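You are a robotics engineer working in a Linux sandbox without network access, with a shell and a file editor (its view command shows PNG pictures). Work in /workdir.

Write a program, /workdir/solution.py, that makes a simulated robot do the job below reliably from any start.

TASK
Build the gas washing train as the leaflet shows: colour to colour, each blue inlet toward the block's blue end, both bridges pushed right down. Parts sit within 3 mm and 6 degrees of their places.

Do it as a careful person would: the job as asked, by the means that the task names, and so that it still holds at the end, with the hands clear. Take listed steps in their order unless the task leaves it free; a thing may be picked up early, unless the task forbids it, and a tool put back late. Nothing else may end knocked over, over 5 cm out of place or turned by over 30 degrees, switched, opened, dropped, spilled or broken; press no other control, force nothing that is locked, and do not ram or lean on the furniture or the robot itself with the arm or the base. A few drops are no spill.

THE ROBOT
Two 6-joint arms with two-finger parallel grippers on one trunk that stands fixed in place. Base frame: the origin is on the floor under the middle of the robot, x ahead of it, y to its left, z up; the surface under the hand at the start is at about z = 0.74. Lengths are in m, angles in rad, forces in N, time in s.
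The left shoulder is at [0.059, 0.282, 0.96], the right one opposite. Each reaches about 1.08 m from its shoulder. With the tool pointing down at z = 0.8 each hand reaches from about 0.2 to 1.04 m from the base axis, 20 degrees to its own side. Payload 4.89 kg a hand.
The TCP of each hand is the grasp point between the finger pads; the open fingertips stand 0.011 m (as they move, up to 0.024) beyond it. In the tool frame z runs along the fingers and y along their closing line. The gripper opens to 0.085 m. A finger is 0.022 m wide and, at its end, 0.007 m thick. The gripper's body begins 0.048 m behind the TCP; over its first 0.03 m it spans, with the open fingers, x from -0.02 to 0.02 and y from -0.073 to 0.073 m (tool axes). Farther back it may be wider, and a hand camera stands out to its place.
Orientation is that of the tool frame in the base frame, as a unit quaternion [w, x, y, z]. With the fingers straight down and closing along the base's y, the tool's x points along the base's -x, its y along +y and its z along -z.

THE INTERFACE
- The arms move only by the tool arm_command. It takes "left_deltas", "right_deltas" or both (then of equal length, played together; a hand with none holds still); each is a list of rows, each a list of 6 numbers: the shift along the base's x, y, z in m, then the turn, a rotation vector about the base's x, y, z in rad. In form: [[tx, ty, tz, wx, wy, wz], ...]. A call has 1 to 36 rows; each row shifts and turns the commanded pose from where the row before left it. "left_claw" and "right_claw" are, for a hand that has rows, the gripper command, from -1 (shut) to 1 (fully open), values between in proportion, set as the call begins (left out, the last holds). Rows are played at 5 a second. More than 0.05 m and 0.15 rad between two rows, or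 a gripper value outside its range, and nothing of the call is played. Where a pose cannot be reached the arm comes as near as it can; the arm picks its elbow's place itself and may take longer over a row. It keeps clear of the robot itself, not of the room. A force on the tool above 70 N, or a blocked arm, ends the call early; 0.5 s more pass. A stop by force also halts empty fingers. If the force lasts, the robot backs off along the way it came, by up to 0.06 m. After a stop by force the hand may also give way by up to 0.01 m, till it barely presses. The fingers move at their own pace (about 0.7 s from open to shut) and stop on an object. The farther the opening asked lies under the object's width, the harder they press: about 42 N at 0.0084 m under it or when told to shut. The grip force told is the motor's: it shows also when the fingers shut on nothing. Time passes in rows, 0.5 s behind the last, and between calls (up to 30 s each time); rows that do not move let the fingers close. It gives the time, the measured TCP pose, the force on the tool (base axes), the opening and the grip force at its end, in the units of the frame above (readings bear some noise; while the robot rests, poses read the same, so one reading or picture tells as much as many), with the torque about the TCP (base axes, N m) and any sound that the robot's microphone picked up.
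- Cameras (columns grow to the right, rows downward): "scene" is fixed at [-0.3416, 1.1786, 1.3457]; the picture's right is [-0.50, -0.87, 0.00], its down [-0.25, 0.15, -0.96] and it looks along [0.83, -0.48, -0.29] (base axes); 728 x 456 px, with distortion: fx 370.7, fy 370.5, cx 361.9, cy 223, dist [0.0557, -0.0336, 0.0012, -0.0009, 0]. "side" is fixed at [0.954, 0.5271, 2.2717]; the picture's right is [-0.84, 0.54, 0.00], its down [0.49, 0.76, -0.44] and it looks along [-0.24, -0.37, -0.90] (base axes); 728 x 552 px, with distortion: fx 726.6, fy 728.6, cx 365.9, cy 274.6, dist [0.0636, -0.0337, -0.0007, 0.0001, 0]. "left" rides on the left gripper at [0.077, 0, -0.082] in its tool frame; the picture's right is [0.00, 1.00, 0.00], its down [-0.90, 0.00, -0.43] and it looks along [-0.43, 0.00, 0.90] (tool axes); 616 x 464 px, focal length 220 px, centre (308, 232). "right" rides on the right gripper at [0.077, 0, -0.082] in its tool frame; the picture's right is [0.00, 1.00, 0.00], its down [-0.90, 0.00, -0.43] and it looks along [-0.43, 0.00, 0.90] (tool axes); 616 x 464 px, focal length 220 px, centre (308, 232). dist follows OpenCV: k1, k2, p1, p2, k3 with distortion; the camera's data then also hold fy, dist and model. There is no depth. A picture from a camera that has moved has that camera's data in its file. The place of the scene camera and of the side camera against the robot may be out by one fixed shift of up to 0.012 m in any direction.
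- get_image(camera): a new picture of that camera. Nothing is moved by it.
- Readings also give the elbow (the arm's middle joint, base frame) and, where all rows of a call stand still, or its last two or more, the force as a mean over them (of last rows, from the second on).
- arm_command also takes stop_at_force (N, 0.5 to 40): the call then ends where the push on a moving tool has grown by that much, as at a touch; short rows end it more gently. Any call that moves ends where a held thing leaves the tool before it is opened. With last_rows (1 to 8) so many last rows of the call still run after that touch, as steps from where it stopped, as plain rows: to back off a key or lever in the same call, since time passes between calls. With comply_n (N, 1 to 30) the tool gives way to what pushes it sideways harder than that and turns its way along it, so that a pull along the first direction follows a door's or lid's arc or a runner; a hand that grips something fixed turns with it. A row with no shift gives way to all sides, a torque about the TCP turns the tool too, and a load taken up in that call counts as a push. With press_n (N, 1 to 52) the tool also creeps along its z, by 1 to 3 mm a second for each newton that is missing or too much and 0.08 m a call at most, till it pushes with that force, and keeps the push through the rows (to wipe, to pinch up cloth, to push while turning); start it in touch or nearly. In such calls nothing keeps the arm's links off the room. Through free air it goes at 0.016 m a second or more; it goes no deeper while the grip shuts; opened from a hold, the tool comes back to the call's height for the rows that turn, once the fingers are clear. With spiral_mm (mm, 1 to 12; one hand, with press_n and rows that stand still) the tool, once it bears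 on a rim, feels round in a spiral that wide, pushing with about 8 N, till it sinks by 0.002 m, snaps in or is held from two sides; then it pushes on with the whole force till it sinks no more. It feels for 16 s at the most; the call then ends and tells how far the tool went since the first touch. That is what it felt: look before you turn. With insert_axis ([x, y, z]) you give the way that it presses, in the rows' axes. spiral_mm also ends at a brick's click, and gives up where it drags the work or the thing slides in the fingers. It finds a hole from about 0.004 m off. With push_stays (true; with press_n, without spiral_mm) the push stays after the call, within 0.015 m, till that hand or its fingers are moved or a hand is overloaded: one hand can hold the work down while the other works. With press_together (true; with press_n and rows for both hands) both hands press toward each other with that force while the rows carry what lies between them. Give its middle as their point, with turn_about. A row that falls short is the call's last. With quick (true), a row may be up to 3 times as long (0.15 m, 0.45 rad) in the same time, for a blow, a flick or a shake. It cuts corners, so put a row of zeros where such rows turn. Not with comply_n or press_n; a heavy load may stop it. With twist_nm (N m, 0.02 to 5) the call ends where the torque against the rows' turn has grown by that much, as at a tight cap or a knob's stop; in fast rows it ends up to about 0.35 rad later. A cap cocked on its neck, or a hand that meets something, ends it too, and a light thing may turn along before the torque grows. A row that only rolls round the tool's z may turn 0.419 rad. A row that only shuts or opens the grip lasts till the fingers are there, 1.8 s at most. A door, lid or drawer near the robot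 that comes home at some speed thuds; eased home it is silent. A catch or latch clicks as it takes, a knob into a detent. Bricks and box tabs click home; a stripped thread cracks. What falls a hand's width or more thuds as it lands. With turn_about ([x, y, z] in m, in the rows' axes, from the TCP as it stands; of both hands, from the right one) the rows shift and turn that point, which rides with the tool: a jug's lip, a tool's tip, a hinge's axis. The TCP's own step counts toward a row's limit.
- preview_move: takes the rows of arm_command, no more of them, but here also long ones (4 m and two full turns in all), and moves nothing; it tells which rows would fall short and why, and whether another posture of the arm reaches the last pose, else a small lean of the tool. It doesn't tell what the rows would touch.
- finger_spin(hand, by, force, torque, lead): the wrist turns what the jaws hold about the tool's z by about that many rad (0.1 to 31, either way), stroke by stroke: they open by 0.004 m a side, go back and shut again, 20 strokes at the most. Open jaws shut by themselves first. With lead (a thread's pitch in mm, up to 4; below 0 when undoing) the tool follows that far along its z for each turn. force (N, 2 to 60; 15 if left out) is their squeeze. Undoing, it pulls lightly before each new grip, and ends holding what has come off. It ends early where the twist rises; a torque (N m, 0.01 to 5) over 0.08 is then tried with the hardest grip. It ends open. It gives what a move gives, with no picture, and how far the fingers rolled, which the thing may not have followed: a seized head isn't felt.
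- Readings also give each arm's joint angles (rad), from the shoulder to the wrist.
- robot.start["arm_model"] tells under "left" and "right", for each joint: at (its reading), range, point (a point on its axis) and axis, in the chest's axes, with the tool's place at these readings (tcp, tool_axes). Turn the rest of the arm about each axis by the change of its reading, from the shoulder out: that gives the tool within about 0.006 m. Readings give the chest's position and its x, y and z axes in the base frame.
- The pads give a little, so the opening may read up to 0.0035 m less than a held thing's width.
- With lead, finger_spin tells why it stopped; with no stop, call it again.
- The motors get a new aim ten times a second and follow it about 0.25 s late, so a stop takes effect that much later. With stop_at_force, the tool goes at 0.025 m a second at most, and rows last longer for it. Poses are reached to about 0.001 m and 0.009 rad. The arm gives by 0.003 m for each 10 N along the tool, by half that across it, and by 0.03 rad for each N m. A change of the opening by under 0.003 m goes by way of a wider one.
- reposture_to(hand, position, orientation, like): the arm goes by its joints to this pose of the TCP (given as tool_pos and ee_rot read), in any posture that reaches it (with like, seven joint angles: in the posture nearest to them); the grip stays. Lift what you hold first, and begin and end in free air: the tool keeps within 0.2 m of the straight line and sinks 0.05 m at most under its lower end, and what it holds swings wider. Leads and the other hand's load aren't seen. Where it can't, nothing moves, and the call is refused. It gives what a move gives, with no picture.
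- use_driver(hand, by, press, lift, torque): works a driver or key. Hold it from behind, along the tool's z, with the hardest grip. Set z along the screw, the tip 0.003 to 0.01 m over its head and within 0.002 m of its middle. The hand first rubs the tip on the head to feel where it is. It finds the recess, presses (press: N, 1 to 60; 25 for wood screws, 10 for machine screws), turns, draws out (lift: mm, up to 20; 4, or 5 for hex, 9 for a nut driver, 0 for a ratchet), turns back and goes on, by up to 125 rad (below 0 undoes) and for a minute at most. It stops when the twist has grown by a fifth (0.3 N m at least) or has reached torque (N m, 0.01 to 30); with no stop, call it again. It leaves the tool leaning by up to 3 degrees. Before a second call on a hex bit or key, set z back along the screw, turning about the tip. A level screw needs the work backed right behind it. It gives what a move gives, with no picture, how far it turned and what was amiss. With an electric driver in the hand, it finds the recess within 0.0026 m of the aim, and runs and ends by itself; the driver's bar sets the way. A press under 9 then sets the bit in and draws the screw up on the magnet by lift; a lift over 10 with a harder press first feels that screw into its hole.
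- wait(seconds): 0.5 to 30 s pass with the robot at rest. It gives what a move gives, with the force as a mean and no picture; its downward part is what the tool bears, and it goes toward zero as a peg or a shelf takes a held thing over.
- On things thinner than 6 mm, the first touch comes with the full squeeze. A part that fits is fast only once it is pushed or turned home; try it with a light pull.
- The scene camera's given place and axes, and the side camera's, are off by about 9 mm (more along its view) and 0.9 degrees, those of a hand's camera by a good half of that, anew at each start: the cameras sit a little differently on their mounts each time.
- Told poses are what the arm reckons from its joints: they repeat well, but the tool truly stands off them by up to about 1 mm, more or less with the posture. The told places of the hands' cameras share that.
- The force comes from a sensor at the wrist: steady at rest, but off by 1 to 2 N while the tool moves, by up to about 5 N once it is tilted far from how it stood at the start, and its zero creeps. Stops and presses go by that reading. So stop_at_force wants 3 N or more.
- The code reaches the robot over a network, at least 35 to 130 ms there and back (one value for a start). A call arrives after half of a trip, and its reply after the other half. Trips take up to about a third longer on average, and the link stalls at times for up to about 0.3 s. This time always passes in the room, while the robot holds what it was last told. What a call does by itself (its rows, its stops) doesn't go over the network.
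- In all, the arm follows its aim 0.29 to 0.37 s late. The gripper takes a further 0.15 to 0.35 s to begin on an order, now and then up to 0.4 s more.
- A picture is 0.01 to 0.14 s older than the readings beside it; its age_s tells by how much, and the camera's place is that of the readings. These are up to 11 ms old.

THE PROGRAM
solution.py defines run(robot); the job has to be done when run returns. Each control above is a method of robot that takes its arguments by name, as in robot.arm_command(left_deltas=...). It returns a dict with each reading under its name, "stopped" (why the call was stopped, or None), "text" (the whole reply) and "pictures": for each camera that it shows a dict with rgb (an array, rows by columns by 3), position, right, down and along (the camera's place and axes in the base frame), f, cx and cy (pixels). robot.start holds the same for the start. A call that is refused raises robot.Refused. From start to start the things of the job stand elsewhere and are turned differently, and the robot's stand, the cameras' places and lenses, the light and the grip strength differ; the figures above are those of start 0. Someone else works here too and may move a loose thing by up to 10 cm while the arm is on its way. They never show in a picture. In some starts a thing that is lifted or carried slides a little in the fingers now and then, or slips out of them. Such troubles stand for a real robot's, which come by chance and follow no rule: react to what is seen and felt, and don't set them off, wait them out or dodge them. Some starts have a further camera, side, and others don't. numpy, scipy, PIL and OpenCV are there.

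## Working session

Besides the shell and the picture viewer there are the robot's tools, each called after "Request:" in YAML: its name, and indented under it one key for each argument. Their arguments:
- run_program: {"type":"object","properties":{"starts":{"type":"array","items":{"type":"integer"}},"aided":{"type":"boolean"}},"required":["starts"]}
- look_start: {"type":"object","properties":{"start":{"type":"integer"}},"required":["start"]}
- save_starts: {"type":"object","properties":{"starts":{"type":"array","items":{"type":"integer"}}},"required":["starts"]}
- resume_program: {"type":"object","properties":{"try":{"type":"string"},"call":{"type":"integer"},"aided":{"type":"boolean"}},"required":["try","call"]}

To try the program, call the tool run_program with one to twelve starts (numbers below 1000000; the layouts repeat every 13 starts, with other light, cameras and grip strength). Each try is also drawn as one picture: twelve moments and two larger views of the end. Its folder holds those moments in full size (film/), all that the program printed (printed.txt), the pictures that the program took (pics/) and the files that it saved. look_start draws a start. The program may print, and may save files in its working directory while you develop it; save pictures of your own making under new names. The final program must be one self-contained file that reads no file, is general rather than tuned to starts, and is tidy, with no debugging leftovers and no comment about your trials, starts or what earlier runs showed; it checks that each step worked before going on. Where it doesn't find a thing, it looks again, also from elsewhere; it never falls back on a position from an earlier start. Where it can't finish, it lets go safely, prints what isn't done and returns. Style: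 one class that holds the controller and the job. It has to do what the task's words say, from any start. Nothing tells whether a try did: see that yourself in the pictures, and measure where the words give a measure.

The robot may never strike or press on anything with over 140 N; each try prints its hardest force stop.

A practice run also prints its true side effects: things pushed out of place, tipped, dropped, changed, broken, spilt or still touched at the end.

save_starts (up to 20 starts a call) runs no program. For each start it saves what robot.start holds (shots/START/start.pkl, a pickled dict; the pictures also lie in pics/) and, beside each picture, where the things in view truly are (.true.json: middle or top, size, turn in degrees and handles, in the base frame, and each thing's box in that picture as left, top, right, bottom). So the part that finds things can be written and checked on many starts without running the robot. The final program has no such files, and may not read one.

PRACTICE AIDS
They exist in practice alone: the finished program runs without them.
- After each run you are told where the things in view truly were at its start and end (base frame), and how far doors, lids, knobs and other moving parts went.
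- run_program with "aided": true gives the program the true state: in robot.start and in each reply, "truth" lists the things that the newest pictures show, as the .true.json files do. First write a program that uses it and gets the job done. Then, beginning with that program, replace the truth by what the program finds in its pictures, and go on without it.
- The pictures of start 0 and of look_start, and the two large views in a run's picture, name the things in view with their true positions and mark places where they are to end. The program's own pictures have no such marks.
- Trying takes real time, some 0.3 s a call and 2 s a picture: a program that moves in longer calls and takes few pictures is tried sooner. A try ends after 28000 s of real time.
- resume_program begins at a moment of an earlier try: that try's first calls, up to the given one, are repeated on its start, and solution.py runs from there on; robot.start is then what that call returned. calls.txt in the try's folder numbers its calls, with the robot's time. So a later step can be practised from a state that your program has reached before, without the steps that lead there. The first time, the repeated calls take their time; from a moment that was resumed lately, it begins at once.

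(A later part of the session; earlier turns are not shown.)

```bash
cd /workdir && cat dev/main.py | sed -n 481,960p
```

```text
        if part.kind == "bridge":
            return min(self.pairs(), key=lambda pair: sum(np.sum((head.pose - part.pose)[:2, 3] ** 2) for head in pair))
        return [bottle for bottle in self.bottles if part.kind == "head" and bottle.colour == part.colour]

    def covered(self, part):
        return any(host is part for other in self.loose if self.entered(other) for host in self.hosts(other))

    def errors(self, part):
        """How far a part is off its place: sideways, in height, in tilt and in its turn."""
        offset = invert(self.seat(part)) @ part.pose
        period = {"bottle": 1e-6, "head": 2 * np.pi, "bridge": np.pi}[part.kind]
        return np.array([np.hypot(*offset[:2, 3]), abs(offset[2, 3]), tilt_of(offset),
                         abs((yaw_of(offset) + period / 2) % period - period / 2)])

    def in_place(self, part):
        """A part is set right once if it is off by more than its own close limits; then the job's tolerance holds."""
        if not part.checked or self.holds(part) or not self.entered(part):
            return False
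        return self.covered(part) or np.all(self.errors(part) < (TOLERANCE if part.adjusted else part.limits))

    # Planning

    def exits(self, part):
        """Ways, as lists of shifts, by which a part comes free of what it rests on or stands in."""
        obstacles, axis = obstacles_of(self.known(part)), part.pose[:3, 2]
        resting = piece_gaps(placed(part.pose[None], part.skin), obstacles)[:, 0]
        standing = tilt_of(part.pose) < 0.3
        held = standing and resting.min() < -2.5 * MM
        ways = [[axis * 0.15]] if held else [[Z * 0.15], [unit(axis + Z) * 0.15]]
        ways += [[Z * 0.006, Z * 0.006 + out * far, Z * 0.15 + out * far] for far in (0.025, 0.06)
                 for out in ([axis] * (not standing) + list(ring(8))) * (not held)]
        found = []
        for way in ways:
            shifts = np.vstack([np.linspace(a, b, int(np.linalg.norm(b - a) / 0.005) + 2)[1:]
                                for a, b in zip([0 * Z] + way, way)])
            gaps = piece_gaps(placed(np.array([shift(step) @ part.pose for step in shifts]), part.skin), obstacles)
            allowed = np.where(held & (resting < -2.5 * MM), -1, np.minimum(resting - 1.5 * MM, 1.5 * MM))
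            clear = np.flatnonzero((gaps.min(0) > 0.012) & (shifts[:, 2] > 0.018))
            end = clear[0] + 1 if len(clear) else len(shifts)
            scraping = np.max(allowed[:, None] - gaps[:, :end], initial=0)
            found.append(Record(shifts=shifts[:end], cost=0.3 * len(way) + scraping / (2 * MM)))
        return sorted(found, key=lambda way: way.cost)[:4]

    def stroke_costs(self, hand, poses, width, opening, shifts, obstacles):
        """What it costs to reach these gripping poses with open fingers and to move from them with shut ones."""
        costs = np.where(lean_of(poses) < MOST_LEAN, lean_of(poses) ** 2, np.inf)
        gaps = np.ones(len(poses))
        stations = [(poses @ shift(-Z * back), opening) for back in (0, BACK_OFF, 0.02, 0.045)]
        stations += [(shift(step) @ poses, width) for step in [0 * Z] + list(shifts[::-max(len(shifts) // 4, 1)])]
        for station, gape in stations:
            live = np.flatnonzero(np.isfinite(costs) & (gaps > 1 * MM))
            costs[live[~self.free(station[live], hand)]] = np.inf
            live = live[np.isfinite(costs[live])]
            gaps[live] = np.minimum(gaps[live], self.gaps(station[live], obstacles, gape, hand))
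        return costs + tightness(gaps)

    def picks(self, part, hand, handles, exits):
        """The grips by which a hand can take a part where it is, the best first."""
        obstacles, picks = obstacles_of(self.known(part)), []
        for grip in handles:
            poses, best = part.pose @ grip.poses, {}
            for way, (spare, extra) in itertools.product(exits, ((0.016, 0), (0.008, 0.4))):
                open_ = np.array([index for index in range(len(poses))
                                  if index not in best or best[index].cost > grip.costs[index] + way.cost + extra + 1.2], int)
                costs = self.stroke_costs(hand, poses[open_], grip.width, grip.width + spare, way.shifts, obstacles)
                for index, cost in zip(open_, costs + grip.costs[open_] + way.cost + extra):
                    if cost < (best[index].cost if index in best else np.inf):
                        best[index] = Record(part=part, hand=hand, cost=cost, width=grip.width, exit=way.shifts,
                                             opening=grip.width + spare, grip=invert(grip.poses[index]),
                                             basis=grip.frames[index], fits=grip.fits[index])
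            picks += best.values()
        for pick in picks:
            pick.cost += sum(1.5 for tried in part.failed if np.abs(tried - pick.grip)[:3, :3].max() < 0.35)
        return sorted(picks, key=lambda pick: pick.cost)

    def pairings(self, picks, goals, goal_costs, entry):
        """Yields (pick, goal) for which the part can also be put down, the cheapest first."""
        if not picks or not len(goals):
            return
        part, hand = picks[0].part, picks[0].hand
        skip = self.hosts(part)[0].solids[1:] if part.kind == "head" else ()
        obstacles = obstacles_of(self.known(part), skip)
        poses = (goals[None] @ invert(np.array([pick.grip for pick in picks]))[:, None]).reshape(-1, 4, 4)
        base = (np.array([pick.cost for pick in picks])[:, None] + goal_costs).ravel()
        widths = np.repeat([pick.width for pick in picks], len(goals))
        order = np.argsort(base + lean_of(poses) ** 2)
        order = order[lean_of(poses[order]) < MOST_LEAN]
        shifts = np.linspace(0, entry, 5)[1:, None] * Z
        for first in range(0, min(len(order), 6000), 500):
            batch = order[first:first + 500]
            costs = base[batch]
            for width in np.unique(widths[batch]):
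                same = widths[batch] == width
                costs[same] += self.stroke_costs(hand, poses[batch[same]], width, width + 0.01, shifts, obstacles)
            for index in np.argsort(costs)[:min(np.isfinite(costs).sum(), 25)]:
                pick, goal = divmod(batch[index], len(goals))
                yield Record(**{**vars(picks[pick]), "cost": costs[index], "goal": goals[goal], "entry": entry, "turn": None})

    def connected(self, plan):
        """Whether the arm has a free way from lifting the part to above its goal."""
        start = shift(plan.exit[-1]) @ plan.part.pose @ invert(plan.grip)
        goal = shift(Z * plan.entry) @ plan.goal @ invert(plan.grip)
        return self.route(start, goal, plan.width, plan, plan.hand) is not None

    def plan_fitting(self, part, picks):
        """A plan that takes the part to its place; a head may go in turned, to be set right afterwards."""
        yaws = np.arange(0, 2 * np.pi, np.pi if part.kind == "bridge" else np.pi / 12)
        goals = np.array([self.seat(part) @ upright((0, 0, 0), yaw) for yaw in yaws])
        costs = (part.kind == "head") * (yaws > 0) * (0.8 - 0.1 * np.cos(yaws))
        plans = self.pairings([pick for pick in picks if pick.fits][:80], goals, costs, part.entries[0])
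        plan = next((plan for plan in itertools.islice(plans, 40) if self.connected(plan)), None)
        if plan:
            plan.turn = yaw_of(invert(self.seat(part)) @ plan.goal)
        return plan

    def resting_places(self, part):
        """Poses on the table, near the things known to stand on it, in which a part can be left; and their costs."""
        corners = np.array(self.table_points)[:, :2]
        spread = 0.1 if len(self.sides) > 2 else -0.04
        spots = np.array(list(itertools.product(*map(np.arange, corners.min(0) - 0.1, corners.max(0) + 0.1, (0.035, 0.035)))))
        spots = spots[beyond(spots, ConvexHull(corners).equations).max(1) < spread]
        margins = -beyond(spots, self.sides).max(1, initial=-1)
        rests = [frame(rotation, -rotation @ part.anchor * (1, 1, 0) - Z * (part.skin[:, :3] @ rotation[2]).min())
                 for rotation in resting_turns(part)]
        poses = np.array([upright((x, y, self.table), yaw) @ rest for x, y in spots[margins > 0.07] for rest in rests
                          for yaw in np.arange(12) * np.pi / 6]).reshape(-1, 4, 4)
        gaps = clearance(placed(poses, part.skin[::4]), obstacles_of(self.known(part)), far=0.07)
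        costs = 2 * ramp(gaps, 0.07, 0.025) + 4 * ramp(gaps, 0.025, 0.01) + np.linalg.norm((poses - part.pose)[:, :2, 3], axis=1)
        costs += ramp(beyond(poses[:, :3, 3], self.sides).max(1, initial=-1), -0.14, -0.07)
        return poses[gaps > 0.01], costs[gaps > 0.01]

    def plan_setting_down(self, part, picks, onward):
        """A plan that moves a part to a free spot; with onward, one from where it can be fitted."""
        poses, costs = self.resting_places(part)
        costs = costs + self.chance.uniform(0, 0.5, len(costs))
        chosen = np.argsort(costs)[:150]
        start, plans, seen = part.pose, [], []
        entry = 0.11 if self.held and self.held.askew else 0.04
        for plan in itertools.islice(self.pairings(picks[:40], poses[chosen], costs[chosen], entry), 120):
            if any(np.array_equal(plan.goal, goal) for goal in seen) or not (self.held or self.connected(plan)):
                continue
            seen.append(plan.goal)
            if not onward:
                return plan
            part.pose = plan.goal
            handles = part.handles[:2 if part.kind == "bridge" else 1]
            after = self.plan_fitting(part, self.picks(part, self.hand, handles, self.exits(part)[:1]))
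            part.pose = start
            if after:
                plan.cost += after.cost
                plans.append(plan)
            if len(plans) > 4 or len(seen) > 30:
                break
        return min(plans, key=lambda plan: plan.cost, default=None)

    def plan(self, part):
        """The next transfer that brings a part nearer to its place; it has a .turn if it ends there."""
        hands, exits = (self.hand, HANDS[self.hand == "left"]), self.exits(part)
        for hand in hands:
            for handles, bearable in ((part.handles[:1], 3.6), (part.handles, 4.5)):
                picks = self.picks(part, hand, handles, exits)
                direct = self.plan_fitting(part, picks)
                if direct and direct.cost < bearable:
                    return direct
            detour = self.plan_setting_down(part, picks, True)
            if direct and (not detour or direct.cost < detour.cost):
                return direct
            if detour:
                return detour
        blockers = [other for other in self.loose if other.pose is not None and not self.entered(other)
                    and np.linalg.norm(other.pose[:3, 3] - part.pose[:3, 3]) < 0.15]
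        blockers.sort(key=lambda other: np.linalg.norm(other.pose[:3, 3] - part.pose[:3, 3]))
        for other, hand in itertools.product(blockers, hands):
            plan = self.plan_setting_down(other, self.picks(other, hand, other.handles, self.exits(other)), False)
            if plan:
                return plan
        raise RuntimeError(f"the {part.name} cannot be gripped")

    # Handling

    def slide(self, step, stride, force):
        """Shifts the tool in rows of this length; tells whether it got there without meeting that force."""
        return self.follow(straight(np.eye(4), shift(step), stride), stop_at_force=force)

    def set_fingers(self, width):
        self.follow(self.tool()[None], width)

    def grip_holds(self):
        """Whether the fingers hold the part by the piece that was planned."""
        return -3.5 * MM < self.width() - self.held.width < 2.5 * MM

    def grasp(self, plan):
        part = plan.part
        self.travel(part.pose @ invert(plan.grip) @ shift(-Z * BACK_OFF), plan.opening)
        view = self.picture()
        trial = moved(part, part.pose, (0.5 * MM, 0.5 * MM, 0.3 * MM, 0.002, 0.002, 0.002))
        refine([trial], [view], self.known(part), (3, 2, 1.5))
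        self.note("hover", trial, step_between(part.pose, trial.pose) * 1000)
        if trial.support < 0.3 and trial.samples > 10:
            self.doubt(part, view)
        self.confirm([view], part.pose[:3, 3], part)
        part.pose = trial.pose
        grip = part.pose @ invert(plan.grip)
        above = grip @ shift(-Z * (BACK_OFF - 0.01))
        part.failed.append(plan.grip)
        if not self.follow(np.vstack([straight(view.tool, above, 0.005), straight(above, grip, 0.005)[1:]]),
                           stop_at_force=6):
            raise RuntimeError(f"the fingers met something at the {part.name}")
        self.held, plan.lifted, plan.askew, part.checked = plan, False, False, False
        self.set_fingers(0)
        if not self.grip_holds():
            raise RuntimeError(f"the fingers missed the {part.name}")

    def lift(self):
        """Takes the gripped part out of where it is; one that sticks, or slips while it is still low, is put back."""
        plan, start = self.held, self.tool()
        try:
            if not self.follow(np.array([shift(step) for step in [0 * Z] + list(plan.exit)]), stop_at_force=12):
                raise RuntimeError(f"the {plan.part.name} did not come free")
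            plan.exit, plan.lifted = [0 * Z], True
            self.gauge()
        except RuntimeError:
            self.set_fingers(0)
            plan.lifted &= self.tool()[2, 3] - start[2, 3] > 0.07
            if self.width() > EMPTY and not plan.lifted:
                self.slide((start - self.tool())[:3, 3], 2 * MM, 5)
            raise

    def gauge(self):
        """Measures in one picture how the part sits in the fingers; a bottle seen end on shows only its slide."""
        plan, view = self.held, self.picture()
        part, others = plan.part, self.known(plan.part)
        visible = np.eye(6)[2] if part.kind == "bottle" and plan.grip[2, 2] < -0.9 else np.ones(6)
        firm = moved(part, part.pose, visible * (0.3 * MM, 0.3 * MM, 0.2 * MM, 0.004, 0.004, 0.02))
        firm.basis = plan.basis
        firm.solids = [Record(**{**vars(body), "tone": "any"}) if body.tone == "white" else body for body in part.solids]
        trials = []
        refine([firm], [view], others, (3, 2, 1.5))
        for pivot, slide in itertools.product((0, -0.15, 0.15), (0, -4 * MM, 4 * MM)):
            guess = part.pose @ plan.basis @ twist(visible * (0, 0, slide, 0, pivot, 0)) @ invert(plan.basis)
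            trials.append(moved(firm, guess, visible * (3 * MM, 0.3 * MM, 3 * MM, 0.02, 0.1, 0.1)))
            refine(trials[-1:], [view], others, (8, 5, 3, 2, 1.5))
            if max(firm.support, trials[-1].support) > 0.75:
                break
        slipped = max(trials, key=lambda trial: trial.support)
        best = slipped if slipped.support > firm.support + 0.08 else firm
        self.note("gauge", best, "%.2f %.2f" % (firm.support, slipped.support), step_between(part.pose, slipped.pose) * 1000)
        if not self.grip_holds() or best.support < 0.35 and best.samples > (15 if plan.fits else 60):
            plan.askew = True
            raise RuntimeError(f"the {part.name} has slipped")
        if best.support >= 0.35:
            part.pose, plan.grip = best.pose, invert(view.tool) @ best.pose
        return view

    def goal_of(self, plan):
        """Where the held part meets its hosts, with the turn that the plan gives it."""
        part, hosts = plan.part, self.hosts(plan.part)
        seat = min(self.seats(part), key=lambda seat: np.linalg.norm(seat[:3, 3] - plan.goal[:3, 3]))
        if part.kind == "head":
            seat[:2, 3] = hosts[0].pose[:2, 3]
        elif part.kind == "bridge" and not self.entered(part):
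            tips = [apply(head.pose, np.array([side * NIPPLE_X, 0, NIPPLE_TOP]) * MM) for head, side in zip(hosts, (1, -1))]
            seat = span(*tips, (BRIDGE_SEAT - NIPPLE_TOP) * MM)
        return seat @ upright((0, 0, 0), plan.turn)

    def line_up(self, plan, height, aside=0 * Z):
        """Brings the held part to stand straight above its place; returns how high it is."""
        part = plan.part
        for _ in range(4):
            view = self.gauge()
            self.align([view])
            for host in self.hosts(part):
                trial = moved(host, host.pose, np.multiply((0.2 * MM, 0.2 * MM, 0, 0, 0, 0.005), 1 if host.checked else 4))
                refine([trial], [view], self.known(host), (2, 1.5) if host.checked else (4, 2, 1.5))
                self.note("   host", trial, step_between(host.pose, trial.pose) * 1000)
                host.pose = trial.pose
            error = step_between(part.pose, shift(Z * height + aside) @ self.goal_of(plan))
            self.note("   error", error * 1000)
            error[np.abs(error) < (0.25 * MM, 0.25 * MM, 1 * MM, 0.01, 0.01, 9 if part.kind == "bottle" else 0.012)] = 0
            part.pose = frame(turn(error[3:]) @ part.pose[:3, :3], part.pose[:3, 3] + error[:3])
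            if error.any() and not self.follow(straight(view.tool, part.pose @ invert(plan.grip), 0.004), stop_at_force=6):
                raise RuntimeError(f"the {part.name} met something above its place")
            if np.linalg.norm(error[:2]) < part.play and abs(error[2]) < 2 * MM and np.linalg.norm(error[3:]) < 0.03:
                break
        return part.pose[2, 3] - self.goal_of(plan)[2, 3]

    def press_home(self, plan, height):
        """Lowers the held part and, where it needs that, feels it in or pushes it down; tells whether it is in."""
        part, bottom = plan.part, self.tool()[2, 3] - height
        self.slide(-Z * (height + 3 * MM), 1.2 * MM, 5)
        left = self.tool()[2, 3] - bottom
        if part.pushed[0] < left < part.pushed[1] and part.kind == "bottle":
            self.follow(self.tool()[None], press_n=9, spiral_mm=4, insert_axis=[0, 0, -1])
        elif part.pushed[0] < left < part.pushed[1]:
            self.slide(-Z * (left + 9 * MM), 1 * MM, 15)
        self.gauge()
        self.note("   left", left * 1000, (self.tool()[2, 3] - bottom) * 1000, (part.pose - self.goal_of(plan))[2, 3] * 1000)
        return (part.pose - self.goal_of(plan))[2, 3] < part.home and tilt_of(part.pose) < 0.12

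    def release(self):
        """Opens the fingers a little and draws them back."""
        if self.held:
            self.set_fingers(max(self.held.width, self.width()) + 0.01)
            self.held = None
        self.slide(-self.tool()[:3, 2] * BACK_OFF, 0.005, 8)

    def fit(self, plan):
        """Carries the held part to its place and puts it in; where it meets a rim, tries again a little aside."""
        part = plan.part
        self.travel(shift(Z * plan.entry) @ plan.goal @ invert(plan.grip))
        for height, lower in zip(part.entries, part.entries[1:]):
            if not self.slide(Z * (lower - self.line_up(plan, height)), 0.004, 5):
                raise RuntimeError(f"the {part.name} met something above its place")
        swing = unit(np.cross(Z, self.tool()[:3, 1])) * 2.2 * part.play
        for along, across in ((0, 0), (1, 0), (-1, 0), (0, 1), (0, -1), (2, 0), (-2, 0)):
            height = self.line_up(plan, part.entries[-1], along * swing + across * np.cross(Z, swing))
            top = self.tool()[2, 3]
            if self.press_home(plan, height):
                return
            for host in self.hosts(part):
                host.checked = False
            self.slide(Z * (top - self.tool()[2, 3]), 0.004, 25)
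        raise RuntimeError(f"the {part.name} does not go in")

    def set_down(self, plan):
        """Carries the held part to a free spot and lowers it until it rests on the table."""
        self.travel(shift(Z * plan.entry) @ plan.goal @ invert(plan.grip))
        self.confirm([self.picture()], plan.goal[:3, 3], plan.part)
        if self.slide(-Z * (plan.entry - 0.012), 3 * MM, 4):
            self.slide(-Z * 0.04, 1.2 * MM, 3)

    def deliver(self):
        """Puts the held part in its place if it is due and the grip allows it, and else on a free spot."""
        pick, part = self.held, self.held.part
        plan = (pick.due and self.plan_fitting(part, [pick]) or pick.onward and self.plan_setting_down(part, [pick], True)
                or self.plan_setting_down(part, [pick], False))
        if not plan:
            raise RuntimeError(f"there is no room to put the {part.name} down")
        self.note("DELIVER", plan.turn, plan.goal[:3, 3] * 1000, "lean", lean_of(plan.goal @ invert(plan.grip)))
        self.held, plan.tries = plan, pick.tries + 1
        if plan.turn is None:
            self.set_down(plan)
        else:
            self.fit(plan)
        part.pose = plan.goal if plan.turn is None else self.goal_of(plan)
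        part.failed, part.adjusted = [], 0
        self.release()

    def adjust(self, part):
        """Grips a part that is in its place from above, and turns and pushes it right."""
        arm, obstacles = self.arms[self.hand], obstacles_of(self.known(part))
        lift, seat = shift(Z * 1.5 * MM * (part.kind != "bridge")), self.seat(part)
        own_turn = yaw_of(invert(seat) @ part.pose)
        own_turn = {"bottle": own_turn, "head": 0, "bridge": np.pi * round(own_turn / np.pi)}[part.kind]
        height = max((part.pose - seat)[2, 3], 0)
        goal, plans = seat @ upright(Z * height, own_turn), []
        for pick in self.picks(part, self.hand, part.handles[:1], [Record(shifts=[lift[:3, 3]], cost=0)])[:40]:
            joints = joints_for(arm, lift @ np.array([part.pose, goal]) @ invert(pick.grip))
            if pick.grip[2, 2] < -0.99 and np.isfinite(joints).all():
                poses = sweep(arm, *joints, 0.02)
                if self.free(poses).all() and self.gaps(poses, obstacles, pick.width + 0.01).min() > 1 * MM:
                    plans.append(Record(**vars(pick), goal=goal, turn=own_turn, total=pick.cost + 0.02 * len(poses)))
        part.adjusted += 1
        if not plans:
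            raise RuntimeError(f"the {part.name} cannot be set right")
        plan = min(plans, key=lambda plan: plan.total)
        self.note("ADJUST", part)
        self.grasp(plan)
        self.slide(lift[:3, 3], 1 * MM, 25)
        self.follow(sweep(arm, *joints_for(arm, lift @ np.array([part.pose, goal]) @ invert(plan.grip)), 0.025))
        if self.press_home(plan, self.line_up(plan, height + lift[2, 3])):
            part.pose = self.goal_of(plan)
        self.release()

    def fetch(self, part):
        """Picks up the part, or else a thing that is in its way."""
        plan = self.plan(part)
        self.note("PLAN", plan.part, plan.hand, plan.turn, plan.cost, "lean", lean_of(plan.part.pose @ invert(plan.grip)),
                  lean_of(plan.goal @ invert(plan.grip)))
        if plan.hand != self.hand or plan.part is not part:
            self.use(plan.hand)
            self.inspect(plan.part)
        plan.due, plan.onward, plan.tries = plan.turn is not None, plan.part is part, 0
        self.grasp(plan)
        self.lift()

    def retreat(self):
        """Gets clear after a step has failed; a lifted part stays in the fingers, unless it sits askew in them."""
        plan = self.held
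        if plan and plan.lifted:
            self.set_fingers(0)
        if plan and plan.lifted and self.width() > EMPTY:
            self.slide(Z * np.clip(self.table + 0.26 - self.tool()[2, 3], 1 * MM, 0.15), 0.005, 25)
            plan.askew |= not self.grip_holds()
            plan.due &= not plan.askew and plan.tries < 2
            plan.onward &= not plan.askew
            if plan.askew and plan.tries < 3:
                self.deliver()
        elif plan or self.tool()[2, 3] < self.table + 0.2:
            self.release()

    def review(self):
        """Looks the whole train over; a part that is not as it was left has to be checked again."""
        views = self.close_ups(self.heads[1], 3)
        self.align(views)
        for part in self.loose:
            trial = moved(part, part.pose, (0.3 * MM,) * 3 + (0.003,) * 3)
            refine([trial], views, self.known(part), (2, 1.5))
            part.checked = trial.support > 0.5 and np.linalg.norm((trial.pose - part.pose)[:3, 3]) < 1.5 * MM
            self.note("RESULT", trial, part.checked, self.errors(part) * 1000)

    def unfinished(self):
        return [part for part in self.loose if not self.in_place(part)]

    def advance(self):
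        """Takes the next step with the first part, in the leaflet's order, that is not in its place."""
        part = self.unfinished()[0]
        if not part.checked:
            self.inspect(part)
        elif self.entered(part) and part.adjusted < 3:
            self.adjust(part)
        else:
            self.fetch(part)

    def build(self):
        """Works through the leaflet's steps, each time from what is seen; returns when all is in place."""
        astray, reviewed, setbacks = True, False, 0
        for _ in range(160):
            try:
                if astray:
                    self.retreat()
                    self.survey()
                    astray = False
                elif self.held:
                    self.deliver()
                    reviewed = False
                elif self.unfinished():
                    self.advance()
                elif reviewed:
                    break
                else:
                    self.review()
                    reviewed = True
            except (RuntimeError, ValueError, self.robot.Refused) as setback:
                print(f"Looking again: {setback}.")
                self.note("SETBACK", setback)
                astray, reviewed, setbacks = True, False, setbacks + 1
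                if setbacks > PATIENCE:
                    break

    def let_go(self):
        """Leaves a part that is still held on a free spot or, failing that, on whatever lies under it."""
        try:
            if self.held and self.held.lifted and self.width() > EMPTY:
                self.held.due = self.held.onward = False
                self.deliver()
        except (RuntimeError, self.robot.Refused):
            if self.held:
                self.slide(-Z * (self.tool()[2, 3] - self.table), 3 * MM, 3)
        if self.held or self.tool()[2, 3] < self.table + 0.2:
            self.release()

    def work(self):
        """Does the job, leaves the hands clear and tells what is not done."""
        self.build()
        try:
            self.let_go()
            self.park()
        except (RuntimeError, self.robot.Refused) as setback:
            print(f"The arm stays where it is: {setback}.")
        names = [part.name for part in self.unfinished()]
        print(f"Not done: {', '.join(names)} not in place." if names else "The gas washing train is built.")


def run(robot):
    GasTrain(robot).work()
```

```bash
cd /workdir && cat dev/space.py && cat dev/parts.py
```

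```text
from search import *

OPEN, EMPTY = 0.0852, 0.0015


def beads(start, end, count, radius, xs=(0,)):
    """Spheres along a line in the tool's y-z plane, in millimetres."""
    return [(x, y, z, radius) for y, z in np.linspace(start, end, count) for x in xs]


GRIPPER_BODY = np.array(beads((0, -120), (0, -210), 5, 41) + beads((-6, -99), (6, -99), 2, 23, (82,))
                        + beads((0, -110), (0, -110), 1, 17, (52,)) + beads((-6, -102), (6, -102), 2, 21, (-37,))) * MM
PALM = np.array(beads((-13, -61), (13, -61), 3, 11, (-9, 9)) + beads((-27, -84), (27, -84), 4, 16, (-8, 8))) * MM
FINGER_SPAN = np.array(beads((-46, 0), (46, 0), 2, 22) + beads((-55, -45), (55, -45), 3, 28)) * MM


def finger_spheres(width):
    """One finger's linkage and its mirror image: x, y, z and radius in the tool frame."""
    half, tip = width / 2 / MM, finger_reach(width) / MM
    knuckle = np.array([55, -63]) + np.array([7, -24]) * width / OPEN
    joint, heel = (half + 7.5, tip - 44.5), (half + 25.5, tip - 51)
    finger = (beads((half, tip), (half + 7.5, tip), 2, 0, np.linspace(-11, 11, 5))
              + beads((half + 3.75, tip - 3.75), (half + 3.75, tip - 33.75), 7, 3.75, np.linspace(-7.3, 7.3, 4))
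              + beads((half + 7, tip - 13), (half + 7, tip - 38), 4, 6.5, (-1.5, 1.5))
              + beads((13.2, -77.5), joint, 7, 6.5, (-13, -4.5, 4.5, 13))
              + beads(knuckle, heel, 5, 6.5, (-7, 7)) + beads(joint, heel, 3, 6.5, (-7, 7))
              + beads((30, -84), knuckle, 4, 7, (-6.5, 6.5)))
    finger = np.array(finger) * MM
    return np.vstack([finger, finger * (1, -1, 1, 1)])


@functools.lru_cache(64)
def gripper_spheres(width):
    return np.vstack([finger_spheres(width), PALM, GRIPPER_BODY])


def placed(poses, spheres):
    """Spheres given in a moving frame, at each of its poses."""
    centres = spheres[:, :3] @ np.swapaxes(poses[:, :3, :3], 1, 2) + poses[:, None, :3, 3]
    return np.dstack([centres, np.broadcast_to(spheres[:, 3], centres.shape[:2])])


def link_spheres(skeleton):
    """Spheres of shoulder and upper arm (8), forearm (8) and wrist (4)."""
    links = ((0, 1, 8, 0.062), (2, 3, 8, 0.052), (4, 5, 4, 0.05))
    centres = np.concatenate([np.linspace(skeleton[:, a], skeleton[:, b], count, axis=1)
                              for a, b, count, _ in links], axis=1)
    radii = np.concatenate([[radius] * count for _, _, count, radius in links])
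    return np.dstack([centres, np.broadcast_to(radii, centres.shape[:2])])


def gaps_between(first, second):
    distances = np.linalg.norm(first[:, :, None, :3] - second[:, None, :, :3], axis=3)
    return (distances - first[:, :, None, 3] - second[:, None, :, 3]).min((1, 2))


def obstacles_of(parts, skip=()):
    """For each part its bounding box, and the bounding planes of its pieces."""
    obstacles = []
    for part in parts:
        bodies = [body for body in part.solids if not any(body is other for other in skip)]
        corners = apply(part.pose, np.vstack([body.points for body in bodies]))
        obstacles.append(Record(low=corners.min(0)[:, None], high=corners.max(0)[:, None],
                                pieces=[(body.bounds @ invert(part.pose)).astype(np.float32) for body in bodies]))
    return obstacles


def piece_gaps(spheres, obstacles, far=0.03):
    """For each piece of the obstacles and each set of spheres, the least gap between them, up to far."""
    columns = np.ascontiguousarray(spheres.reshape(-1, 4).T, np.float32)
    lows, highs = columns[:3] - (columns[3] + far), columns[:3] + (columns[3] + far)
    rows = [np.full(len(spheres), far)]
    for obstacle in obstacles:
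        near = np.flatnonzero(np.all((lows < obstacle.high) & (highs > obstacle.low), axis=0))
        sets, starts = np.unique(near // spheres.shape[1], return_index=True)
        chosen = columns[:, near]
        for planes in obstacle.pieces:
            rows.append(rows[0].copy())
            if len(near):
                gaps = (planes[:, :3] @ chosen[:3] + planes[:, 3:]).max(0) - chosen[3]
                rows[-1][sets] = np.minimum(np.minimum.reduceat(gaps, starts), far)
    return np.array(rows)


def clearance(spheres, obstacles, floor=-np.inf, far=0.03):
    """For each set of spheres, the least gap to the obstacles and the floor, up to far."""
    return np.minimum(piece_gaps(spheres, obstacles, far).min(0), (spheres[..., 2] - spheres[..., 3]).min(1) - floor)


def beyond(points, sides):
    """How far points lie outside each of these lines in the plan."""
    return points[..., :2] @ sides[:, :2].T + sides[:, 2]


def step_between(start, end):
    """Shift and rotation vector, in base axes, from one pose to another."""
    rotation = end[..., :3, :3] @ np.swapaxes(start[..., :3, :3], -1, -2)
    return np.concatenate([end[..., :3, 3] - start[..., :3, 3], Rotation.from_matrix(rotation).as_rotvec()], -1)


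def straight(start, end, stride):
    step = step_between(start, end)
    count = int(np.ceil(max(np.linalg.norm(step[:3]) / stride, np.linalg.norm(step[3:]) / (3 * stride), 1)))
    return np.array([frame(turn(step[3:] * share) @ start[:3, :3], start[:3, 3] + step[:3] * share)
                     for share in np.linspace(0, 1, count + 1)])


def sweep(arm, start, end, stride):
    """Tool poses along a straight line in joint space."""
    poses = arm_shape(arm, np.linspace(start, end, 9))[0]
    steps = step_between(poses[:-1], poses[1:])
    longest = max(np.linalg.norm(steps[:, :3], axis=1).max(), np.linalg.norm(steps[:, 3:], axis=1).max() / 3.2)
    return arm_shape(arm, np.linspace(start, end, int(8 * longest / stride) + 2))[0]


def tool_down(yaw, pitch=0.0):
    return turn(Z * yaw) @ np.diag([-1.0, 1.0, -1.0]) @ turn(Y * pitch)


def share_seen(part, poses, width):
    """For each gripping pose, how much of the part's coloured pieces the hand's camera sees beside the fingers."""
    fingers = placed(invert(CAMERA_MOUNT)[None], finger_spheres(width))[0]
    sizes = np.cos((fingers[:, 3] + 3 * MM) / np.linalg.norm(fingers[:, :3], axis=1))
    spots = np.vstack([body.points[::9] for body in part.solids if body.tone])
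    if part.kind == "bottle":
        spots = ring(12) * 0.0208 + part.anchor
    sights = unit(placed(invert(poses @ CAMERA_MOUNT), np.pad(spots, ((0, 0), (0, 1))))[..., :3])
    return np.array([np.mean((sight @ unit(fingers[:, :3]).T < sizes).all(1) & (sight[:, 2] > 0.7)) for sight in sights])


def handle(part, held, width, azimuths, options, fits=True, axes=np.eye(3)):
    """Ways to grip a round piece of a part, as tool poses in the part's frame.

    An option is a tilt from the piece's axis, the place (x, z) of the grip, how far the fingertips
    reach past it, how far the pads stand aside, and a cost. Grips that foul the part are left out."""
    poses, frames, costs = [], [], []
    for (tilt, x, z, depth, aside, cost), azimuth, side in itertools.product(options, azimuths, (0, np.pi)):
        grip = frame(axes @ turn(Z * np.radians(azimuth)), (x * MM, 0, z * MM))
        reach = (aside * MM, 0, depth * MM - finger_reach(width))
        poses.append(grip @ frame(turn(Y * np.radians(tilt + 180))) @ upright(reach, side))
        frames.append(grip)
        costs.append(cost + (part.kind == "bridge") * 0.6 * lean_of(poses[-1]))
    poses = np.array(poses)
    rest = obstacles_of([moved(part, np.eye(4))], [part.solids[index] for index in held])
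    gaps = clearance(placed(poses, gripper_spheres(width)), rest)
    for back in (0, 0.015, 0.03, 0.05):
        gaps = np.minimum(gaps, clearance(placed(poses @ shift(-Z * back), gripper_spheres(width + 8 * MM)), rest))
    keep = gaps > 1.2 * MM
    seen = share_seen(part, poses[keep], width)
    costs = np.array(costs)[keep] + 0.5 * ramp(gaps[keep], 4 * MM, 0) + ramp(seen, 0.5, 0)
    if part.kind == "bottle":
        sights = unit((poses[keep] @ shift(-Z * BACK_OFF) @ CAMERA_MOUNT)[:, :3, 3] - part.anchor)
        costs += 0.8 * ramp(np.hypot(*sights[:, :2].T), 0.42, 0.3)
    return Record(width=width, poses=poses[keep], frames=np.array(frames)[keep], costs=costs, fits=fits & (seen > 0.25))


def handles_of(part):
    """A part's grips; those without .fits only serve to stand it up or to move it aside."""
    around = np.arange(0, 360, 10)
    if part.kind == "bottle":
        options = [(tilt, 0, z, 9, 0, cost) for tilt in (0, 12, 24, 36, 48, 60, 90) for z, cost in ((60, 0), (66, 0.1))]
        return [handle(part, (0,), 0.0416, around[::2], options)]
    if part.kind == "head":
        options = [(0, 0, 8, 5.5, 0, 0), (12, 0, 9.5, 5, 0, 0.1)]
        options += [(tilt, 0, 9, 5.5, 0, 0.1) for tilt in (24, 35, 45)] + [(55, 0, 10, 5.5, 0, 0.1)]
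        options += [(tilt, 0, 11.5, 6, 0, 0.1) for tilt in (65, 75, 90)]
        options += [(tilt, 0, 8, 6, 0, 0.4) for tilt in (55, 65, 75, 90, 105, 120)]
        around, cap = np.arange(0, 360, 15), handle(part, (0,), 0.0336, around, options)
        outlet = [(tilt, NIPPLE_X, 43, 6, 0, 1.2) for tilt in (0, 25, 45, 65, 90, 115)]
        inlet = [(tilt, -NIPPLE_X, z, 6, 0, 1.3) for tilt, z in ((0, 44), (25, 46), (45, 48), (65, 48), (90, 48))]
        plug = [(tilt, 0, -14, 5, 0, 0.6) for tilt in (90, 110, 130, 150)]
        tube = [(tilt, 0, z, depth, 0, 2.3 - z / 80 - depth / 6) for tilt in (45, 65, 90, 115, 135)
                for z in range(-35, 5 - DIP_TUBE[part.colour], -16) for depth in (4.5, 7)]
        return [cap, handle(part, (2, 9), 0.0077, around, outlet), handle(part, (3,), 0.0077, around, inlet),
                handle(part, (1,), 0.0243, around, plug, False), handle(part, (5,), 0.0064, around, tube, False)]
    bow = [(90 + lean, 0, 41, 7, 0, abs(lean) / 40) for lean in (0, 12, -12, 24, -24, 45, -45)]
    sleeve = [(tilt, x, 12, 5, 0, 0.8) for tilt in (15, 30, 45, 60, 75, 90) for x in (-SLEEVE_X, SLEEVE_X)]
    both = [(tilt, 0, 11, 4.5, 0, 0.6) for tilt in (0, 15, 30, 45, 60, 75, 90)]
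    both += [(tilt, 0, 11.5, 0, aside, 0.7) for tilt in (45, 60) for aside in (-3, 3)]
    return [handle(part, (4,), 0.009, np.arange(-60, 61, 10), bow, axes=turn(Y * -np.pi / 2)),
            handle(part, (0, 1), 0.0571, (90, 270), both), handle(part, (0, 1), 0.0152, np.arange(0, 360, 15), sleeve)]


def tightness(gaps):
    """The cost of passing things at these gaps."""
    return np.where(gaps > 1 * MM, 2 * ramp(gaps, 9 * MM, 0) ** 2, np.inf)


def lean_of(poses):
    return np.arccos(np.clip(-poses[..., 2, 2], -1, 1))


def resting_turns(part):
    """The orientations, apart from yaw, in which a part is left on the table: a head lies, a lying bridge may."""
    axis, rotation = part.pose[:3, 2], part.pose[:3, :3]
    if part.kind == "head":
        level = unit(axis * (1, 1, 0)) + Z * (0.0 if part.colour == "red" else 0.14)
        return [Rotation.align_vectors([unit(level)], [axis])[0].as_matrix() @ rotation]
    return [np.eye(3)] + [turn(X * 1.71 * np.sign(rotation[2, 1]))] * int(part.kind == "bridge" and axis[2] < 0.5)


def span(first, second, rise):
    """The upright pose above the middle between two points, its x along their line."""
    return upright((first + second) / 2 + Z * rise, np.arctan2(*(second - first)[1::-1]))


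def near_pose(pose, seat):
    """Whether a part has found its way into a place, though it may not sit right yet."""
    if pose is None or seat is None:
        return False
    offset = invert(seat) @ pose
    return np.hypot(*offset[:2, 3]) < 5 * MM and abs(offset[2, 3]) < 14 * MM and tilt_of(offset) < 0.2
from kin import *

COLOURS = ("red", "yellow", "green")
TONES = COLOURS + ("blue", "white")
TABLE = 0.74
SURVEY_HEIGHT = 0.32
TRAVEL_HEIGHT, CARRY_HEIGHT = 0.12, 0.02
BACK_OFF = 0.075
PATIENCE = 14
MOST_LEAN = 1.6
CAMERA_MOUNT = frame(turn(Y * -0.445) @ turn(Z * np.pi / 2), (0.077, 0, -0.082))
BRIDGE_SEAT = 38.5
STEP_SCALE = np.array([1, 1, 1, 0.2, 0.2, 0.2])
PITCH, BLOCK_TOP, SOCKET_FLOOR = 76, 34, 9
BOTTLE_TOP, NIPPLE_X, NIPPLE_TOP, SLEEVE_X = 105.7, 17, 52, 21
DIP_TUBE = {"red": 45, "yellow": 85, "green": 85}
ANY_POSE = np.full(6, FREE)
TOLERANCE = np.array([2.8 * MM, 2.8 * MM, 0.09, 0.09])
STANDING = np.array([FREE, FREE, 0.3 * MM, 0, 0, FREE])


def moved(part, pose, slack=None):
    """A copy of a part to try another pose with."""
    return Record(**{**vars(part), "pose": pose, "slack": part.slack if slack is None else np.array(slack, float)})


def new_part(kind, solids, marks=(), colour=None, **more):
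    part = Record(kind=kind, colour=colour, name=f"{colour} {kind}" if colour else kind, solids=solids,
                  marks=list(marks), pose=None, basis=np.eye(4), slack=np.array(ANY_POSE), support=0.0, samples=0)
    vars(part).update(more, skin=np.pad(np.vstack([body.skin for body in solids]), ((0, 0), (0, 1))))
    return part


def block_model():
    top = BLOCK_TOP
    marks = [edge_marks([(-106, -38, top), (122, -38, top), (122, 38, top), (-106, 38, top)], closed=False),
             edge_marks([(-106.2, -35, top), (-106.2, 35, top)], "blue", closed=False, step=3)]
    for index, colour in enumerate(COLOURS):
        x = (index - 1) * PITCH
        marks += [circle_marks(x, 0, top, 21.5), circle_marks(x, -29.7, top, 5.2, colour, 16)]
    return new_part("block", [box((-126, 122), (-38, 38), (0, top))], marks, slack=STANDING, needs=0.8)


def rack_model():
    solids = [box((-62.5, 62.5), (-85, 85), (0, 12)), box((-62.5, -6.5), (-85, 85), (82, 100))]
    solids += [box((-62.5, -6.5), ys, (12, 82)) for ys in ((-85, -79), (79, 85))]
    solids += [lathe([(3, 12), (3, 34)], x=43.5, y=y, clear=True) for y in (-61, -19, 19, 61)]
    marks = [rectangle_marks((-62.5, -6.5), (-85, 85), 100),
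             edge_marks([(-6.5, -85, 12), (62.5, -85, 12), (62.5, 85, 12), (-6.5, 85, 12)], closed=False)]
    marks += [circle_marks(-34.5, y, 100, 13) for y in (-56, 0, 56)]
    return new_part("rack", solids, marks, slack=STANDING, needs=0.7)


def leaflet_model():
    corners = np.array([(-210, -96, 3), (210, -96, 3), (210, 45, 263), (-210, 45, 263)])
    slope = unit(corners[2] - corners[1])
    sheet = frame(np.c_[X, slope, np.cross(X, slope)], corners[:2].mean(0) * MM)
    solids = [box((-212, 212), (0, 299), (-6, 0), pose=sheet), box((-210, 210), (-96, 96), (0, 2))]
    marks = [edge_marks(corners, "white", sheet[:3, 2], step=12)]
    return new_part("leaflet", solids, marks, slack=STANDING, needs=0.6)


def probes(tone, weight, *rings):
    """Places that should (weight above 0) or should not show a tone, as rings of x, radius, z and count."""
    points = np.vstack([ring(count) * radius + (x, 0, z) for x, radius, z, count in rings]) * MM
    return Record(tone=tone, points=points, weight=weight / len(points))


def bottle_model(colour):
    solids = [lathe([(20.8, 0), (20.8, 76)]), lathe([(17, 76), (17, BOTTLE_TOP)]),
              lathe([(12.6, 86), (12.6, 103)], tone="white", clear=True)]
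    signs = [probes(colour, 1, (0, 20.8, 61, 16)), probes(colour, -0.5, (0, 0, 61, 1)),
             probes(colour, -0.7, (0, 33, 61, 8), (0, 20.8, 40, 8), (0, 20.8, 82, 8))]
    return new_part("bottle", solids, [band_marks(20.8, (53.2, 68.5), f"pale {colour}")], colour, signs=signs, tone=colour,
                    anchor=np.array([0, 0, 61 * MM]), blob=14 * MM, needs=0.55, settled=(FREE, FREE, 0.3 * MM, 0, 0, 0),
                    entries=(0.033,), play=1.2 * MM, pushed=(5 * MM, 28 * MM), home=14 * MM, limits=(1.6 * MM, 2 * MM, 0.05, 0.05))


def head_model(colour):
    nipple = [(3.87, NIPPLE_TOP - 1.8), (2.9, NIPPLE_TOP - 0.3)]
    solids = [lathe([(16.8, 0), (16.8, 14), (14.8, 15.9)], tone=colour),
              lathe([(10.3, -21), (11.8, -18), (12.25, 0)], tone="white"),
              lathe([(3.87, 32)] + nipple, x=NIPPLE_X, tone="white"),
              lathe([(3.87, 35.5)] + nipple, x=-NIPPLE_X, tone="blue"),
              lathe([(5.95, 30.3), (5.95, 35.5)], x=-NIPPLE_X, tone="blue"),
              lathe([(4.5 if colour == "green" else 3.2, -DIP_TUBE[colour]), (3.2, -21)], clear=True)]
    for side in (-1, 1):
        solids += [lathe([(4, 0), (4, 17)], x=side * 4.5, z=16, lean=side * 45, clear=True),
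                   lathe([(4, 26.5), (4, 32)], x=side * NIPPLE_X, clear=True)]
    signs = [probes(colour, 1, (0, 13, 8, 8)), probes(colour, -0.5, (0, 9, -8, 4), (0, 9, 24, 4), (0, 24, 8, 8)),
             probes("blue", 1, (-NIPPLE_X, 0, 33, 1), (-NIPPLE_X, 0, 40, 1), (-NIPPLE_X, 0, 47, 1)),
             probes("blue", -0.7, (-NIPPLE_X, 13, 40, 4)),
             probes("white", 0.3, (NIPPLE_X, 0, 37, 1), (NIPPLE_X, 0, 47, 1)), probes("white", 0.3, (0, 7, -12, 4))]
    return new_part("head", solids, (), colour, signs=signs, tone=colour, anchor=np.array([0, 0, 8 * MM]),
                    blob=7 * MM, needs=0.52, settled=(FREE, FREE, FREE, 0.004, 0.004, FREE),
                    entries=((DIP_TUBE[colour] + 14) * MM, 0.028), play=1 * MM, pushed=(5 * MM, 18 * MM), home=8 * MM,
                    limits=(2.8 * MM, 2 * MM, 0.05, 0.04))


def bridge_model():
    solids = [lathe([(7.6, 0), (7.6, 18.7), (6.0, 20.4)], x=side * SLEEVE_X, tone="red") for side in (-1, 1)]
    solids += [lathe([(4.5, 19), (4.5, 40)], x=side * SLEEVE_X, clear=True) for side in (-1, 1)]
    solids += [lathe([(4.5, -22), (4.5, 22)], z=41.3, lean=90, clear=True)]
    signs = [probes("red", 1, *[(side * SLEEVE_X, 3, z, 3) for side in (-1, 1) for z in (4, 15)]),
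             probes("red", -1, *[(side * SLEEVE_X, 15, 9.5, 6) for side in (-1, 1)])]
    return new_part("bridge", solids, signs=signs, tone="red", anchor=np.array([SLEEVE_X, 0, 9.5]) * MM,
                    blob=4 * MM, needs=0.6, settled=(FREE, FREE, FREE, 0.003, FREE, FREE), entries=(0.02,),
                    play=0.6 * MM, pushed=(-FREE, 16 * MM), home=4.5 * MM, limits=(1.5 * MM, 2 * MM, 0.06, 0.05))
```

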